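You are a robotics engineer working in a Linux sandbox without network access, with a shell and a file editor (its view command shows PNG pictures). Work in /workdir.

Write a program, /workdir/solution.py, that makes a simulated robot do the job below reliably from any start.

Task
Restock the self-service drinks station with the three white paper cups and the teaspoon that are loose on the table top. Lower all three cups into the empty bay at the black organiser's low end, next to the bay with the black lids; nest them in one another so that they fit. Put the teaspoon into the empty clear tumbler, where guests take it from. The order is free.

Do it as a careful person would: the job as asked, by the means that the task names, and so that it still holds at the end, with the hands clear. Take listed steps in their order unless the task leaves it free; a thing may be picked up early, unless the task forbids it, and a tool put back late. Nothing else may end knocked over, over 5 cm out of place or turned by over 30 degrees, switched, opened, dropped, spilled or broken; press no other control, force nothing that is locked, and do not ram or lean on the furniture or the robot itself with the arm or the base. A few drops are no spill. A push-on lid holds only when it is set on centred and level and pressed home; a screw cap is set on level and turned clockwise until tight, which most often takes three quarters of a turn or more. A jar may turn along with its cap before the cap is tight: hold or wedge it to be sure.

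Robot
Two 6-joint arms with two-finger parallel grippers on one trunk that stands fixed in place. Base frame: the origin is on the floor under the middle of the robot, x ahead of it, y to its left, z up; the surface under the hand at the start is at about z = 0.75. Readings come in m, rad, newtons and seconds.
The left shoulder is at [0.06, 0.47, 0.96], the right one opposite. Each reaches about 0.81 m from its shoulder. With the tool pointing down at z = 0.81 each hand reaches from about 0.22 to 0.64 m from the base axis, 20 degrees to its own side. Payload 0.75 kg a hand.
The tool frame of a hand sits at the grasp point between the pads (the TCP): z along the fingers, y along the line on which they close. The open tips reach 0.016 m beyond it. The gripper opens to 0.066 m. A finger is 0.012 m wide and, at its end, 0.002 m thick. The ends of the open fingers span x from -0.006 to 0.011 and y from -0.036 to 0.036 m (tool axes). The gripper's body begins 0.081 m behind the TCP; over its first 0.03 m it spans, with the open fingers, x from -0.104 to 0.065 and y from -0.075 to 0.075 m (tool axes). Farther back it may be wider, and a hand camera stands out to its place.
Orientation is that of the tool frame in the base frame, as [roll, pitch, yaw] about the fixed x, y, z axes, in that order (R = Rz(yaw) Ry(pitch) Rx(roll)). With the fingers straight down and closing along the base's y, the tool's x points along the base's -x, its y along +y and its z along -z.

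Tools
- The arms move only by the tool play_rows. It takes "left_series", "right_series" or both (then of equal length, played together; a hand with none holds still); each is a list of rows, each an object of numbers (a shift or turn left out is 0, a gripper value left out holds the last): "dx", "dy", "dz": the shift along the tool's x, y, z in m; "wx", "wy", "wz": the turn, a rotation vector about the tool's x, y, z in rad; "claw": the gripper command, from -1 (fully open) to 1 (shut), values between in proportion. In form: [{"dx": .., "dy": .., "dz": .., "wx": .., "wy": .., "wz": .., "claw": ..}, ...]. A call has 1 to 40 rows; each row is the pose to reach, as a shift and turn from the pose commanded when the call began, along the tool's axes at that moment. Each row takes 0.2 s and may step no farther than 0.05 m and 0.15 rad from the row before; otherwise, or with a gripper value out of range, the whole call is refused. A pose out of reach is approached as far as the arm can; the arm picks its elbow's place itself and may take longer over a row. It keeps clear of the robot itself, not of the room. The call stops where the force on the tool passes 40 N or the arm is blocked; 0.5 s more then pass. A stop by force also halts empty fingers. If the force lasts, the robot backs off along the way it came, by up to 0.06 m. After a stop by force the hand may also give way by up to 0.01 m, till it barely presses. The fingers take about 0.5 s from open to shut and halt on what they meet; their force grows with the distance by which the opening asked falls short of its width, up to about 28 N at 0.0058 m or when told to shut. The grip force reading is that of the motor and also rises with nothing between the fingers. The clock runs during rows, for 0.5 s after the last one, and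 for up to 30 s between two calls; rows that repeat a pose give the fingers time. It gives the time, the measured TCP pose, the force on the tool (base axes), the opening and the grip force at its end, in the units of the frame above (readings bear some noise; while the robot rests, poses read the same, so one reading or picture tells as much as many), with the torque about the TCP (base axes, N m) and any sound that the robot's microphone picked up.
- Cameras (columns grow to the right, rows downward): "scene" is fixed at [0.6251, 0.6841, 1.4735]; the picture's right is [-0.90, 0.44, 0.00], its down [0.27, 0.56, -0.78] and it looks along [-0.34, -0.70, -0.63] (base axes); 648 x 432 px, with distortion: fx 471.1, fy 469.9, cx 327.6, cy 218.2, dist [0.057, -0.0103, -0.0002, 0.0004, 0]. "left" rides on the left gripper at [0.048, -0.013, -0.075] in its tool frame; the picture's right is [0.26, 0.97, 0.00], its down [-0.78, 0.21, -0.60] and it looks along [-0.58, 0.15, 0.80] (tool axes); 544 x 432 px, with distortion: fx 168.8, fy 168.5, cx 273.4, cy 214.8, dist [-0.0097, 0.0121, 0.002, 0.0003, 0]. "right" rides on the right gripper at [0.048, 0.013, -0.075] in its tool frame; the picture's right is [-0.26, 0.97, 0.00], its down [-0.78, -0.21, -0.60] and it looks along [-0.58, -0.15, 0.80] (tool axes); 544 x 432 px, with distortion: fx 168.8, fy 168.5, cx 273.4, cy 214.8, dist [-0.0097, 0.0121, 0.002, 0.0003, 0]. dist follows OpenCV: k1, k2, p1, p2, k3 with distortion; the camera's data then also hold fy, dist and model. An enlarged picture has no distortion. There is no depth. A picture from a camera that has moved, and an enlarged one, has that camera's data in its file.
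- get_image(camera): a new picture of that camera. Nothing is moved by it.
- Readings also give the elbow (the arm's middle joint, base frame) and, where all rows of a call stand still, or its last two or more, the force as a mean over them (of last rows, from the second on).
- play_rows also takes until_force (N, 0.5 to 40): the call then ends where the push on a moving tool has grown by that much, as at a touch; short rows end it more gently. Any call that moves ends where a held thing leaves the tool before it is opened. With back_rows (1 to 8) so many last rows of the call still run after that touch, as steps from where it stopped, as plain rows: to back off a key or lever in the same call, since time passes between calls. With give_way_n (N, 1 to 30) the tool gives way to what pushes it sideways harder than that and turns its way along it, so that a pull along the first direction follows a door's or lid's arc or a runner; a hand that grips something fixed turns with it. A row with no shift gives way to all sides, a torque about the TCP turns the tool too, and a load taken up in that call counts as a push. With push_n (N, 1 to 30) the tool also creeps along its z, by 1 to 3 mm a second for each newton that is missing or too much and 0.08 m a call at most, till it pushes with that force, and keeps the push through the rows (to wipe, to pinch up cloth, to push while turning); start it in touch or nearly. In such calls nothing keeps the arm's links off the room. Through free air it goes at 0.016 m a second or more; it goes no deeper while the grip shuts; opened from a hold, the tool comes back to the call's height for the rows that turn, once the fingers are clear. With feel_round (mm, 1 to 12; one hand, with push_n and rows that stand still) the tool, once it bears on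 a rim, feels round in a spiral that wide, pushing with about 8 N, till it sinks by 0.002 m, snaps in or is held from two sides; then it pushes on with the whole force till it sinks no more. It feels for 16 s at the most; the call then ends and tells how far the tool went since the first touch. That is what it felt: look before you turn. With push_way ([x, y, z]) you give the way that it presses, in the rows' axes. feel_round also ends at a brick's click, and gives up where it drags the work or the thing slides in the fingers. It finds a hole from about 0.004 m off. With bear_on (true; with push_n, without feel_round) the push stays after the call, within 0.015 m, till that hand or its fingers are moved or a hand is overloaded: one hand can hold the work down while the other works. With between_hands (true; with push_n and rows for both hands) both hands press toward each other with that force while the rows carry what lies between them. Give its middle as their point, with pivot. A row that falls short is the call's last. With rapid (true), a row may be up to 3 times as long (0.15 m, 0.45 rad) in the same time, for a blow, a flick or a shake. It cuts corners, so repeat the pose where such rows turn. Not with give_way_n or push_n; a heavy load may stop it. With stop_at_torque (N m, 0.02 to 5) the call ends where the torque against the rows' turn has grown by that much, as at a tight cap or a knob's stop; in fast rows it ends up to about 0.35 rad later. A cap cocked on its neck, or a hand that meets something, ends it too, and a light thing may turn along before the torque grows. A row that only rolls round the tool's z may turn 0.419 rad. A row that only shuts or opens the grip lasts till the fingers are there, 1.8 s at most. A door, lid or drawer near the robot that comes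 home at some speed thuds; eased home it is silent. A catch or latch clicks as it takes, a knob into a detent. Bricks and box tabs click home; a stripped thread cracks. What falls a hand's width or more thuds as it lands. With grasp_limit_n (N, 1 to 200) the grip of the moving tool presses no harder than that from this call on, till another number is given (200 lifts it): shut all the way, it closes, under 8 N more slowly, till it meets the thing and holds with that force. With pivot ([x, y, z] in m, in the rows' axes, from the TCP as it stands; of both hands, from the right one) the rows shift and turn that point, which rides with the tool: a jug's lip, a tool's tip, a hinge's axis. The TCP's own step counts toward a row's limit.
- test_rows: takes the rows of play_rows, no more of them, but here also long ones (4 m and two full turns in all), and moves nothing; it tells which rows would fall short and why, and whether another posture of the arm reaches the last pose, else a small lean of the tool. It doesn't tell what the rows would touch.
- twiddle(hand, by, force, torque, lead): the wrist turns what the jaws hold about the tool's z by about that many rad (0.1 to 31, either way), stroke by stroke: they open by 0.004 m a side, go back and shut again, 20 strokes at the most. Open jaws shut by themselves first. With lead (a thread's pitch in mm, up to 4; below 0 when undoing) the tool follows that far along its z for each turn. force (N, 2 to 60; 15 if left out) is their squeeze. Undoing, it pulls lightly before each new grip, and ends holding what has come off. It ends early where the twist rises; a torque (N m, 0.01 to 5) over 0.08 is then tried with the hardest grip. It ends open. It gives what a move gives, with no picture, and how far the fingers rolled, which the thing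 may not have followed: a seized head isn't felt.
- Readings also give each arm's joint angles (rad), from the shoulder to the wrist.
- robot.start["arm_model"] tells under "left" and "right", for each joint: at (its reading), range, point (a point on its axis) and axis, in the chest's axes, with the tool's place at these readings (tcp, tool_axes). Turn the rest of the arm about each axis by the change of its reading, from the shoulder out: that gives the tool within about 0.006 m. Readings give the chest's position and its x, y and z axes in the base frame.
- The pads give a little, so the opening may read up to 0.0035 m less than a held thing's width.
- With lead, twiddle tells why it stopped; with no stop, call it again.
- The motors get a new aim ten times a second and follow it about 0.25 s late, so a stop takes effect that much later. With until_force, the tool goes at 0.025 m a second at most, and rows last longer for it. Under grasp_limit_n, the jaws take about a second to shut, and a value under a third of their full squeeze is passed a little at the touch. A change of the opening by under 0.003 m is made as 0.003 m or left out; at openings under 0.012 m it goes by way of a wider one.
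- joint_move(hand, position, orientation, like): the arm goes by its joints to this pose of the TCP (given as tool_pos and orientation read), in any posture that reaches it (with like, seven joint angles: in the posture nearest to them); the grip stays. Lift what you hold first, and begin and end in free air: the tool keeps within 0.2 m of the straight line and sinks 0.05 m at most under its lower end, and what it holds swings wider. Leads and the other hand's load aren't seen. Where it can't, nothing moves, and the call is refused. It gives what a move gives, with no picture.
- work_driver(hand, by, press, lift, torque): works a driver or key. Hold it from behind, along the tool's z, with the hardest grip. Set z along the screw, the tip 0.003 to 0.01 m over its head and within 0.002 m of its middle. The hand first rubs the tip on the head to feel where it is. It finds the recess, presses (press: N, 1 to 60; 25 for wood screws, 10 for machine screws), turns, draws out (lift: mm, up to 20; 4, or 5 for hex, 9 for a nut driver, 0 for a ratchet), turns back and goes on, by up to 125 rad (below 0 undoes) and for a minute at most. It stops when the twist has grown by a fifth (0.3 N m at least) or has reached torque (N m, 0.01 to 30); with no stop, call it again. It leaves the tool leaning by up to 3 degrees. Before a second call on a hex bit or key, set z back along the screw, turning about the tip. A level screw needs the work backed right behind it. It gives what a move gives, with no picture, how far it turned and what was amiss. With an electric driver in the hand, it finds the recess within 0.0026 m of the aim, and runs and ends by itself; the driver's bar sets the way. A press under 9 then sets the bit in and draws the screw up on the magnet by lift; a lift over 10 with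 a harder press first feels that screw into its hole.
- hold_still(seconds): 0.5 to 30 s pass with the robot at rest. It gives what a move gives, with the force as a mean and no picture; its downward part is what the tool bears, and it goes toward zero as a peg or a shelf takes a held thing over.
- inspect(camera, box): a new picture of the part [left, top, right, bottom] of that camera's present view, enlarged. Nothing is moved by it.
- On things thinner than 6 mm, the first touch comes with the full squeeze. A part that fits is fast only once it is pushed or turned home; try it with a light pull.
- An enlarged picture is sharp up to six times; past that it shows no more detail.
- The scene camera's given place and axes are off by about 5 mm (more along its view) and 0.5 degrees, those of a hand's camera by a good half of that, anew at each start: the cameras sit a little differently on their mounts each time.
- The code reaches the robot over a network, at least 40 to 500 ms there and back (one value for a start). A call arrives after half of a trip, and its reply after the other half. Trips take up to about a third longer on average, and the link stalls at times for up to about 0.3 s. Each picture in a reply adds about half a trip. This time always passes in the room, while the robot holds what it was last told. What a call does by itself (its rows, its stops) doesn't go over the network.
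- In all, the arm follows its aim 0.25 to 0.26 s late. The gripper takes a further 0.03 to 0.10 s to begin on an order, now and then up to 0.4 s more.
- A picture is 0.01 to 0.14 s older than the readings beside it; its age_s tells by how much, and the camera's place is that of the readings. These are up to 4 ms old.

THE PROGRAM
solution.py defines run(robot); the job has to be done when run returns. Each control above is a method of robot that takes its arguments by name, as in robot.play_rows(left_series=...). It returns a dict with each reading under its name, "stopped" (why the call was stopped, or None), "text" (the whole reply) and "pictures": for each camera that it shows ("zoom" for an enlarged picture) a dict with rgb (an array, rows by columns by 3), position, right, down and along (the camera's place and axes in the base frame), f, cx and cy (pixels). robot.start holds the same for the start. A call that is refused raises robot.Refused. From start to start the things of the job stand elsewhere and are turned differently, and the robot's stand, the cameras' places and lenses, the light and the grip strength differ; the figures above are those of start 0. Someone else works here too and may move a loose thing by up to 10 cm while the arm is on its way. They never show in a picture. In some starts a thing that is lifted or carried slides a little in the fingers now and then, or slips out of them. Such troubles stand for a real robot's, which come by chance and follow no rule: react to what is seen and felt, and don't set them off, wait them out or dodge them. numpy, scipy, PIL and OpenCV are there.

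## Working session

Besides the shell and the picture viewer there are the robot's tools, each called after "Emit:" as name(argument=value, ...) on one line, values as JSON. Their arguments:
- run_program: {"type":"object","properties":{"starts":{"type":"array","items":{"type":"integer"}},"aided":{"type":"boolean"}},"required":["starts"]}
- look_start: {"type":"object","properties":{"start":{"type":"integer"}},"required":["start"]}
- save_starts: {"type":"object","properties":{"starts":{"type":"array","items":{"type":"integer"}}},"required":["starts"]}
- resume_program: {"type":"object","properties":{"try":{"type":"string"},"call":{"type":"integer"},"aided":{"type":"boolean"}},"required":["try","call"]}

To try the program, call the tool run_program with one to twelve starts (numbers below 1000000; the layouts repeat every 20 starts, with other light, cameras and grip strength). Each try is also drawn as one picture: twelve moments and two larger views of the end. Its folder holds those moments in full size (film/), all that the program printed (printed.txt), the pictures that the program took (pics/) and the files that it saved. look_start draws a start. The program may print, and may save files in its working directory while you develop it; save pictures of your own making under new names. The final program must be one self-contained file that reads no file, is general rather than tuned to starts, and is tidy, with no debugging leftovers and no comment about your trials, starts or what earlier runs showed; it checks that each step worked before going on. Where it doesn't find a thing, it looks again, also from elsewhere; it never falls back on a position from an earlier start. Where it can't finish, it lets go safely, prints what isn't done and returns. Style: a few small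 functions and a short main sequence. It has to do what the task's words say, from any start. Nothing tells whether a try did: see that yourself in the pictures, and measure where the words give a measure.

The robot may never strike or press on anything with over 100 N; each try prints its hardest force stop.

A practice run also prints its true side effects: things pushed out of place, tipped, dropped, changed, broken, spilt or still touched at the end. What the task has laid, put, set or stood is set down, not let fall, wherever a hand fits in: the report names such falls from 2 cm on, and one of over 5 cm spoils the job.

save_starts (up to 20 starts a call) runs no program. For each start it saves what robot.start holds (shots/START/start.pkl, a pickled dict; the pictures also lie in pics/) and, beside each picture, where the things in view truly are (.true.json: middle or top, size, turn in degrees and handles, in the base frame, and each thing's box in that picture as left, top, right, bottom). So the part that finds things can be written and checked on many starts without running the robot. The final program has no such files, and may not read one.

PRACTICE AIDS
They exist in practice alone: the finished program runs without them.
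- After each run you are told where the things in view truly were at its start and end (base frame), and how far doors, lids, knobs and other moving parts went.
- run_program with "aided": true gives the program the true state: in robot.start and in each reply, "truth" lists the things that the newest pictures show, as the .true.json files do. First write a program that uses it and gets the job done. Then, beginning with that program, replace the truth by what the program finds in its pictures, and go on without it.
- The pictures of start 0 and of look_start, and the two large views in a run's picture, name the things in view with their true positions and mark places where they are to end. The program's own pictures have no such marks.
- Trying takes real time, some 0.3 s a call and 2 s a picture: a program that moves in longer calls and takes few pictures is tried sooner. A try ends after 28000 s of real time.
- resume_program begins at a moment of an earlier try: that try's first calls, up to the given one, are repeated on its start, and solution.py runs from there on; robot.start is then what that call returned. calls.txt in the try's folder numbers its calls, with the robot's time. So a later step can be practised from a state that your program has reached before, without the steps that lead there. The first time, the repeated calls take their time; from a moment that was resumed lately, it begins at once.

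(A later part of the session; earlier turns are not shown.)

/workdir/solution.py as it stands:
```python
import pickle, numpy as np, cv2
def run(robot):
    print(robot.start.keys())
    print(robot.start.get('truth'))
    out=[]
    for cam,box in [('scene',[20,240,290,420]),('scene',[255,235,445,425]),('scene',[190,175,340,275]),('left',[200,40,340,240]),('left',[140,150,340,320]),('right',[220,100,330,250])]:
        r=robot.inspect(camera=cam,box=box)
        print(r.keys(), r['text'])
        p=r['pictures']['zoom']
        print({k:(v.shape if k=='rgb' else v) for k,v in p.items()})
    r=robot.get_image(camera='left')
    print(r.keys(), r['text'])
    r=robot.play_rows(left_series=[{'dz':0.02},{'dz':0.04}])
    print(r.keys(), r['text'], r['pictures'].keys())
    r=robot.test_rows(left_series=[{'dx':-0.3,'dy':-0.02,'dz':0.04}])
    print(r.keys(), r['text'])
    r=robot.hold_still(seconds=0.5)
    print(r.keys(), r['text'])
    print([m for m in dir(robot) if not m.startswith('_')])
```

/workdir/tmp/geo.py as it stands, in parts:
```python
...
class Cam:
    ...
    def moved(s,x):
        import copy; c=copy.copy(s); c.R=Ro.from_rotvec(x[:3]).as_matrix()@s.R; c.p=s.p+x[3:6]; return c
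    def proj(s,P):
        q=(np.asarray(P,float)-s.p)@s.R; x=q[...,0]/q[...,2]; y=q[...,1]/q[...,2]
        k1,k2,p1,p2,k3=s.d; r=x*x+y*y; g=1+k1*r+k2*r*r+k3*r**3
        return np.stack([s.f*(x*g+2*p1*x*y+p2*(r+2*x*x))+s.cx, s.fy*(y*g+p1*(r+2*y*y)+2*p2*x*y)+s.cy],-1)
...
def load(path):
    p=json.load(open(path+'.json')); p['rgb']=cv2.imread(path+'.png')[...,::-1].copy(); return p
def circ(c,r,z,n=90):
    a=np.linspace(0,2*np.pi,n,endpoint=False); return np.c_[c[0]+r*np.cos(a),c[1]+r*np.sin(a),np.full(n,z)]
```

```bash
mkdir -p /workdir/dev; cd /workdir/dev; cat > lib0.py <<'E'
import pickle, json, numpy as np, cv2
from scipy.spatial.transform import Rotation as Ro
np.set_printoptions(precision=4,suppress=True,linewidth=160)
def rot(v): return Ro.from_rotvec(np.asarray(v,float)).as_matrix()
def rotvec(R): return Ro.from_matrix(R).as_rotvec()
def pose(R,p):
    T=np.eye(4); T[:3,:3]=R; T[:3,3]=p; return T
def inv(T): return pose(T[:3,:3].T,-T[:3,:3].T@T[:3,3])
def unit(v):
    v=np.asarray(v,float); return v/np.linalg.norm(v)
DOWN=np.diag([-1.,1,-1])
def down(yaw=0,lean=0,side=0):
    return rot([0,0,yaw])@DOWN@rot([0,-lean,0])@rot([side,0,0])
J=[0,1,3,4,5,6]
class Kin:
    def __init__(s,start,side):
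        m=start['arm_model'][side]
        s.at=np.array(m['at'])[J]; s.rng=np.array(m['range'])[J]
        s.pt=np.array(m['point'])[J]+start['chest position']; s.ax=np.array(m['axis'])[J]
        s.ax/=np.linalg.norm(s.ax,axis=1)[:,None]
        u,_,vt=np.linalg.svd(np.array(m['tool_axes']).T)
        s.T0=pose(u@vt,np.array(m['tcp'])+start['chest position'])
    def fk(s,q,jac=False):
        T=np.eye(4); A=[];P=[]
        for i in range(6):
            A.append(T[:3,:3]@s.ax[i]); P.append(T[:3,:3]@s.pt[i]+T[:3,3])
            R=cv2.Rodrigues(s.ax[i]*(q[i]-s.at[i]))[0]
            T=T@pose(R,s.pt[i]-R@s.pt[i])
        T=T@s.T0
        if jac:
            A=np.array(A);P=np.array(P)
            return T,np.r_[np.cross(A,T[:3,3]-P).T,A.T],P
        return T
    def ik(s,T,q):
        q=np.array(q,float)
        for _ in range(60):
            F,Jm,_=s.fk(q,True)
            e=np.r_[T[:3,3]-F[:3,3],rotvec(T[:3,:3]@F[:3,:3].T)]
            if np.abs(e).max()<1e-5: return q
            d=np.linalg.solve(Jm.T@Jm+1e-5*np.eye(6),Jm.T@e)
            q=q+d*min(1,0.4/np.abs(d).max())
        return None
class Arm:
    def __init__(s,robot,side):
        s.r=robot; s.side=side; s.k=Kin(robot.start,side); s.log=[]
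        s.cmd=None; s.take(robot.start); s.cmd=s.T.copy()
    def take(s,rep,tag=''):
        s.rep=rep
        s.T=pose(Ro.from_euler('xyz',rep[s.side+'_orientation']).as_matrix(),rep[s.side+'_tool_pos'])
        s.q=np.array(rep[s.side+'_joint angles'])[J]; s.w=rep[s.side+'_width']; s.F=np.array(rep[s.side+'_ft_force'])
        s.log.append(dict(tag=tag,cmd=None if s.cmd is None else s.cmd.copy(),T=s.T.copy(),q=s.q,w=s.w,F=s.F,t=rep['t'],g=rep[s.side+'_grasp_force'],stopped=rep['stopped']))
        if rep['stopped']: print('STOPPED',rep['stopped'])
    def jm(s,T,like=None):
        kw={} if like is None else dict(like=[float(v) for v in np.insert(like,2,0)])
        rep=s.r.joint_move(hand=s.side,position=T[:3,3].tolist(),orientation=Ro.from_matrix(T[:3,:3]).as_euler('xyz').tolist(),**kw)
        s.cmd=T.copy(); s.take(rep,'jm'); return rep
    def rows(s,Ts,claw=None,**kw):
        rows=[]
        for T in Ts:
            D=inv(s.cmd)@T
            r=dict(zip(('dx','dy','dz','wx','wy','wz'),map(float,np.r_[D[:3,3],rotvec(D[:3,:3])])))
            if claw is not None: r['claw']=float(claw)
            rows.append(r)
        rep=s.r.play_rows(**{s.side+'_series':rows},**kw)
        s.cmd=Ts[-1].copy(); s.take(rep,'rows'); return rep
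    def move(s,T,step=0.03,turn=0.12,hold=1,claw=None,**kw):
        A=s.cmd; w=rotvec(A[:3,:3].T@T[:3,:3]); d=T[:3,3]-A[:3,3]
        n=int(max(1,np.ceil(np.linalg.norm(d)/step),np.ceil(np.linalg.norm(w)/turn)))
        Ts=[pose(A[:3,:3]@rot(w*k/n),A[:3,3]+d*k/n) for k in range(1,n+1)]+[T]*hold
        for i in range(0,len(Ts),40): rep=s.rows(Ts[i:i+40],claw,**kw)
        return rep
    def err(s,T):
        return np.r_[T[:3,3]-s.T[:3,3],rotvec(T[:3,:3]@s.T[:3,:3].T)]
    def reach(s,T,tol=0.0015,n=5,**kw):
        for i in range(n):
            e=s.err(T)
            if np.linalg.norm(e[:3])<tol and np.linalg.norm(e[3:])<0.015: break
            s.move(pose(rot(e[3:])@s.cmd[:3,:3],s.cmd[:3,3]+e[:3]),**kw)
        print(' reach',i,(s.err(T)[:3]*1000).round(1),np.degrees(s.err(T)[3:]).round(1))
    def grip(s,claw,**kw):
        return s.rows([s.cmd]*3,claw,**kw)
E
cat > exp1.py <<'E'
def run(robot):
    L=Arm(robot,'left'); R=Arm(robot,'right'); out=dict(start=robot.start,views=[],scene=[])
    L.move(pose(down(-0.3),[0.2,0.2,1.2]))
    L.jm(pose(down(0.0),[0.35,0.55,1.15]))
    R.jm(pose(down(0.0),[0.35,-0.5,1.15]))
    out['scene'].append(robot.get_image(camera='scene')['pictures']['scene'])
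    for x in (0,216,432):
        for y in (144,288):
            out['scene'].append(robot.inspect(camera='scene',box=[x,y,x+216,y+144])['pictures']['zoom'])
    def snap(A):
        p=robot.get_image(camera=A.side)['pictures'][A.side]
        z=robot.inspect(camera=A.side,box=[136,20,408,236])['pictures']['zoom']
        out['views'].append(dict(side=A.side,T=A.T.copy(),q=A.q.copy(),pic=p,zoom=z,cmd=A.cmd.copy()))
    for p,yaw,lean,side in [([0.35,0.25,1.05],0,0,0),([0.35,0.25,1.05],-0.7,0,0),([0.35,0.25,1.05],-1.5,0,0),([0.35,0.25,1.05],-2.3,0,0),([0.35,0.25,1.05],-3.0,0,0),
        ([0.35,0.25,1.05],-1.5,0,0),([0.35,0.25,1.05],0,0,0),([0.35,0.25,1.05],0.9,0,0),([0.35,0.25,1.05],1.8,0,0),([0.35,0.25,1.05],0.9,0,0),([0.35,0.25,1.05],0,-0.4,0),([0.35,0.25,1.05],0,0,0.4),([0.35,0.25,1.05],0,0,-0.4),
        ([0.45,0.25,1.0],0,0,0),([0.52,0.2,0.97],0,0,0),([0.52,0.2,0.97],0.9,0,0),([0.52,0.2,0.97],-0.6,0,0),([0.52,0.2,0.97],-2.1,0,0),([0.35,0.05,0.97],-2.1,0,0),([0.35,0.05,0.97],-0.9,0,0),([0.28,0.2,0.97],-0.9,0,0),([0.4,0.38,0.97],-0.9,0,0),([0.35,0.25,1.05],0,0,0)]:
        L.move(pose(down(yaw,lean,side),p),step=0.04,turn=0.14); snap(L)
    rng=np.random.default_rng(0)
    for i in range(40):
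        d=rng.normal(size=3); d*=[0.002,0.005,0.015,0.03][i%4]/np.linalg.norm(d)
        T=L.cmd.copy(); T[:3,3]+=d; T[2,3]=max(T[2,3],0.98); L.move(T)
    for i in range(6):
        L.reach(pose(down(0),np.array([0.4,0.25,1.0])+rng.normal(size=3)*0.02))
    L.jm(pose(down(0.0),[0.35,0.55,1.15]))
    for p,yaw,lean,side in [([0.35,-0.15,1.0],0,0,0),([0.35,-0.15,1.0],0.8,0,0),([0.35,-0.15,1.0],2.0,0,0),([0.35,-0.15,1.0],3.0,0,0),([0.35,-0.15,0.9],0.8,0,0),([0.35,-0.15,0.9],-0.8,0,0),([0.3,0,0.88],0,0,0),([0.3,-0.05,0.88],0,-0.5,0),([0.45,-0.2,0.95],0,-0.5,0)]:
        R.move(pose(down(yaw,lean,side),p),step=0.04,turn=0.14); snap(R)
    out['L']=L.log; out['R']=R.log
    pickle.dump(out,open('exp1.pkl','wb'))
E
cat lib0.py exp1.py > ../solution.py
```

```text
(no output)
```

Emit:
run_program(starts=[0,5], aided=true)

```text
start 0: the program ran to its end; ended at 156 s after 159 calls; force stops 0; side effects: none; picture: runs/003_start0/film.png
truly, at the start (base frame, m): paper cup middle [0.451, 0.171, 0.815], turned 73.0 degrees; front left organiser bay top [0.596, 0.163, 0.753], turned -90.0 degrees; paper cup middle [0.422, 0.314, 0.815], turned 23.0 degrees; paper cup middle [0.249, 0.207, 0.815], turned -137.0 degrees; teaspoon middle [0.351, -0.042, 0.757], turned 176.0 degrees; tumbler middle [0.483, -0.198, 0.796], turned 140.0 degrees; cup lid middle [0.596, 0.037, 0.791], turned 120.0 degrees; cup lid middle [0.596, 0.037, 0.785], turned 30.0 degrees; cup lid middle [0.596, 0.037, 0.779], turned -60.0 degrees; cup lid middle [0.313, 0.481, 0.779], turned -115.0 degrees
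truly, at the end (base frame, m): paper cup middle [0.451, 0.171, 0.815], turned 73.0 degrees; front left organiser bay top [0.596, 0.163, 0.753], turned -90.0 degrees; paper cup middle [0.422, 0.314, 0.815], turned 23.0 degrees; paper cup middle [0.249, 0.207, 0.815], turned -137.0 degrees; teaspoon middle [0.351, -0.042, 0.757], turned 176.0 degrees; tumbler middle [0.483, -0.198, 0.796], turned 140.0 degrees; cup lid middle [0.596, 0.037, 0.791], turned 120.0 degrees; cup lid middle [0.596, 0.037, 0.785], turned 30.0 degrees; cup lid middle [0.44, 0.509, 0.785], turned -48.0 degrees; cup lid middle [0.313, 0.481, 0.779], turned -115.0 degrees; cup lid middle [0.44, 0.509, 0.779], turned -115.0 degrees; plastic bag middle [0.38, 0.497, 0.773]; cup lid middle [0.313, 0.481, 0.773], turned 178.0 degrees; cup lid middle [0.44, 0.509, 0.773], turned 177.0 degrees; cup lid middle [0.313, 0.481, 0.767], turned 110.0 degrees; cup lid middle [0.44, 0.509, 0.767], turned 110.0 degrees
 reach 2 [ 0.1  0.3 -0.2] [ 0.   0.1 -0. ]
 reach 2 [-0.3 -1.   0.7] [ 0.1 -0.1 -0.1]
 reach 2 [-0.1  0.1 -1.3] [0.1 0.3 0. ]
 reach 2 [ 0.8 -0.1  0.8] [ 0.  -0.1 -0.2]
 reach 2 [-0.9 -0.2 -0.6] [-0.   0.1  0.2]
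 reach 2 [ 0.1 -0.4  0.8] [-0.1 -0.1  0.2]

start 5: the program ran to its end; ended at 196 s after 168 calls; force stops 0; side effects: none; picture: runs/003_start5/film.png
truly, at the start (base frame, m): paper cup middle [0.422, 0.145, 0.815], turned 128.0 degrees; front left organiser bay top [0.596, 0.163, 0.753], turned -90.0 degrees; paper cup middle [0.415, 0.29, 0.815], turned -118.0 degrees; paper cup middle [0.266, 0.21, 0.815], turned -47.0 degrees; teaspoon middle [0.357, -0.043, 0.757], turned 114.0 degrees; tumbler middle [0.584, -0.105, 0.796], turned 154.0 degrees; cup lid middle [0.313, 0.481, 0.779], turned -115.0 degrees; cup lid middle [0.313, 0.481, 0.773], turned 178.0 degrees; cup lid middle [0.313, 0.481, 0.767], turned 110.0 degrees; plastic bag middle [0.38, 0.497, 0.773]; wooden tray middle [0.378, 0.486, 0.758], turned -90.0 degrees; cup lid middle [0.44, 0.509, 0.785], turned -48.0 degrees; cup lid middle [0.44, 0.509, 0.779], turned -115.0 degrees; cup lid middle [0.44, 0.509, 0.773], turned 177.0 degrees; cup lid middle [0.44, 0.509, 0.767], turned 110.0 degrees; cup lid middle [0.596, 0.037, 0.791], turned 120.0 degrees
truly, at the end (base frame, m): paper cup middle [0.422, 0.145, 0.815], turned 128.0 degrees; front left organiser bay top [0.596, 0.163, 0.753], turned -90.0 degrees; paper cup middle [0.415, 0.29, 0.815], turned -118.0 degrees; paper cup middle [0.266, 0.21, 0.815], turned -47.0 degrees; teaspoon middle [0.357, -0.043, 0.757], turned 114.0 degrees; tumbler middle [0.584, -0.105, 0.796], turned 154.0 degrees; cup lid middle [0.596, 0.037, 0.791], turned 120.0 degrees; cup lid middle [0.596, 0.037, 0.785], turned 30.0 degrees; cup lid middle [0.44, 0.509, 0.785], turned -48.0 degrees; cup lid middle [0.313,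 0.481, 0.779], turned -115.0 degrees; cup lid middle [0.44, 0.509, 0.779], turned -115.0 degrees; plastic bag middle [0.38, 0.497, 0.773]; cup lid middle [0.313, 0.481, 0.773], turned 178.0 degrees; cup lid middle [0.44, 0.509, 0.773], turned 177.0 degrees; cup lid middle [0.313, 0.481, 0.767], turned 110.0 degrees; cup lid middle [0.44, 0.509, 0.767], turned 110.0 degrees
 reach 4 [-0.7 -0.8  2.6] [-0.4 -0.5 -0. ]
 reach 1 [-0.   0.5 -1.2] [-0.2  0.7  0.3]
 reach 3 [-0.3 -0.2 -1.1] [ 0.2  0.2 -0.1]
 reach 2 [0.  0.2 0.3] [-0.2 -0.2 -0.1]
 reach 4 [ 0.3  0.1 -0.6] [ 0.1  0.1 -0.1]
 reach 4 [-1.1  0.5  0.1] [-0.   0.   0.2]
```

```bash
cd /workdir; ls runs/003_start0 | head; python3 -c "
import cv2, numpy as np,pickle
d=pickle.load(open('runs/003_start0/exp1.pkl','rb'))
ims=[v['pic']['rgb'][...,::-1] for v in d['views']]
ims=[cv2.resize((255*(i/255)**0.7).astype(np.uint8),None,fx=0.6,fy=0.6,interpolation=cv2.INTER_AREA) for i in ims]
for k,im in enumerate(ims): cv2.putText(im,str(k),(5,25),0,0.7,(0,255,255),2)
while len(ims)%6: ims.append(ims[0]*0)
cv2.imwrite('tmp/a.png',np.vstack([np.hstack(ims[i:i+6]) for i in range(0,len(ims),6)]))
"
```

```text
calls.txt
exp1.pkl
film
film.png
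pics
printed.txt
solution.py
```

View /workdir/tmp/a.png

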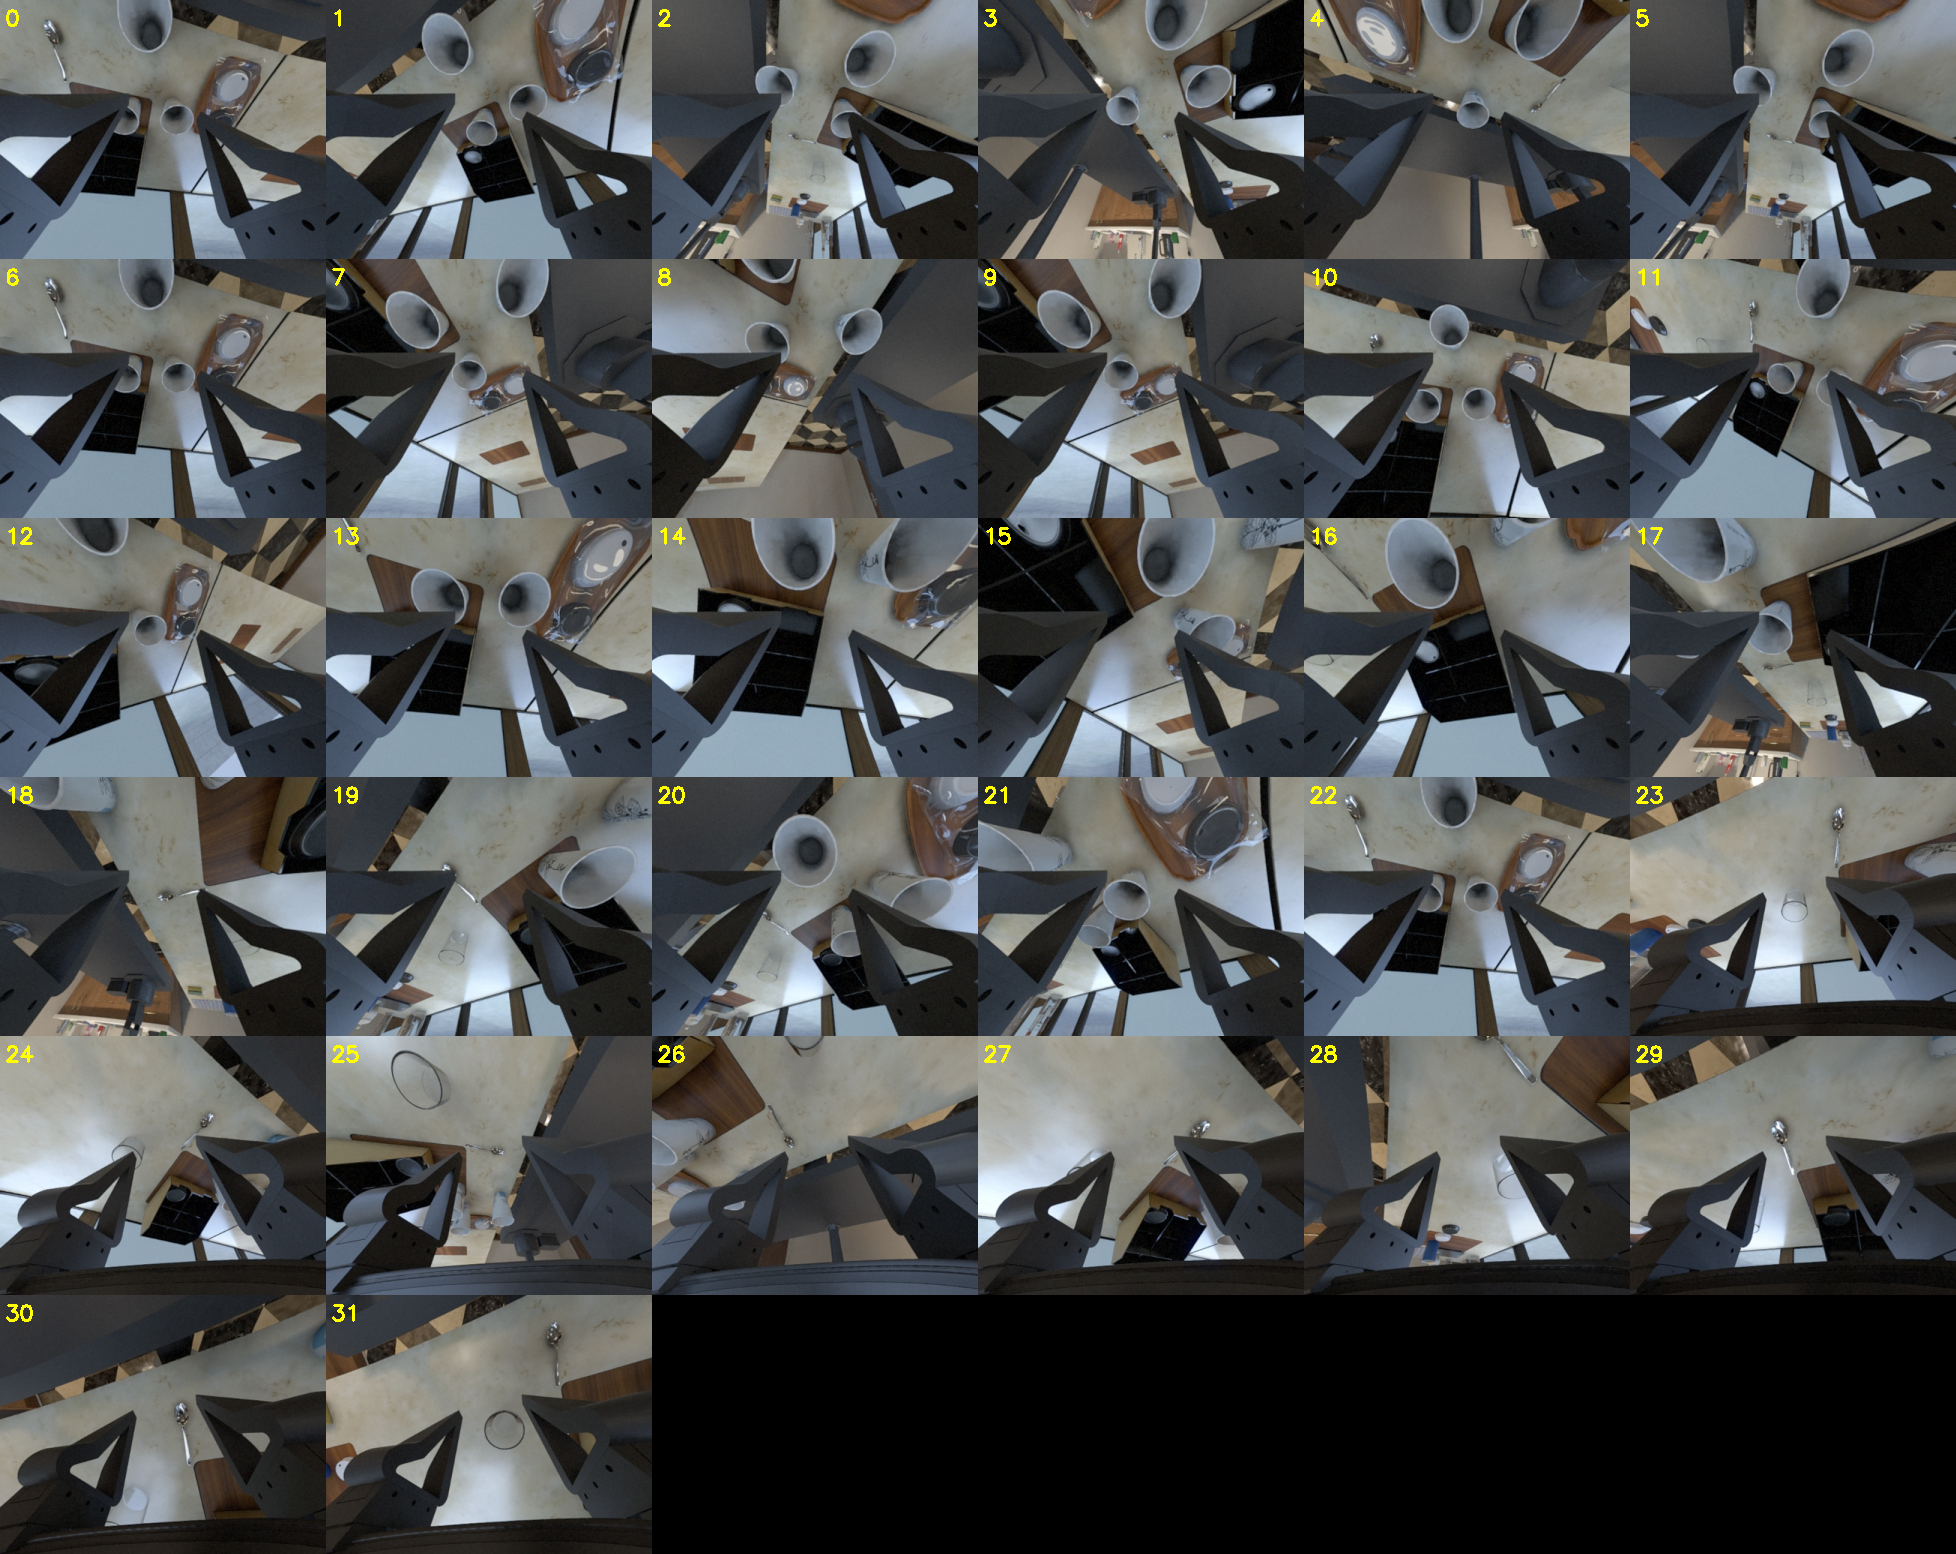

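```bash
cd /workdir/tmp; cat > e2.py <<'E'
from geo import *
import sys
s=int(sys.argv[1])
d=pickle.load(open(f'../runs/003_start{s}/exp1.pkl','rb'))
cam=Cam(d['start']['pictures']['scene']); T=[t for t in json.load(open(f'../shots/{s}/pics/000_scene.true.json'))['things'] if 'box' in t and t['name'] in('paper cup','tumbler')]
def res(x):
    c=cam.moved(x); o=[]
    for t in T:
        P=np.r_[circ(t['centre'],.045,.88),circ(t['centre'],.03,.75)] if t['name']=='paper cup' else np.r_[circ(t['centre'],.0395,.842),circ(t['centre'],.036,.75)]
        uv=c.proj(P); o+=list(np.r_[uv.min(0),uv.max(0)]-t['box'])
    return np.r_[o,x[3:]/0.01,x[:3]/0.02]
xs=least_squares(res,np.zeros(6),loss='soft_l1').x
X,Y=np.meshgrid(np.arange(0.15,0.85,0.001),np.arange(-0.45,0.6,0.001),indexing='ij')
G=np.dstack([X,Y,X*0+0.75])
def ortho(c):
    uv=c.proj(G).astype(np.float32); ok=((G-c.p)@c.R[:,2]>0.02)&(uv[...,0]>1)&(uv[...,1]>1)&(uv[...,0]<c.rgb.shape[1]-2)&(uv[...,1]<c.rgb.shape[0]-2)
    return cv2.remap(c.rgb,uv[...,0],uv[...,1],cv2.INTER_LINEAR)*ok[...,None],ok
O,_=ortho(Cam(d['scene'][0]).moved(xs))
for p in d['scene'][1:]:
    o,ok=ortho(Cam(p).moved(xs)); O[ok]=o[ok]
cv2.imwrite(f'ortho{s}.png',O[...,::-1])
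o,_=ortho(Cam(d['views'][0]['pic'])); o2,_=ortho(Cam(d['views'][0]['zoom']))
cv2.imwrite('a.png',np.vstack([np.hstack([O,o]),np.hstack([o2,ortho(Cam(d['views'][24]['zoom']))[0]])])[...,::-1])
E
python3 e2.py 5; python3 e2.py 0
```

```text
(no output)
```

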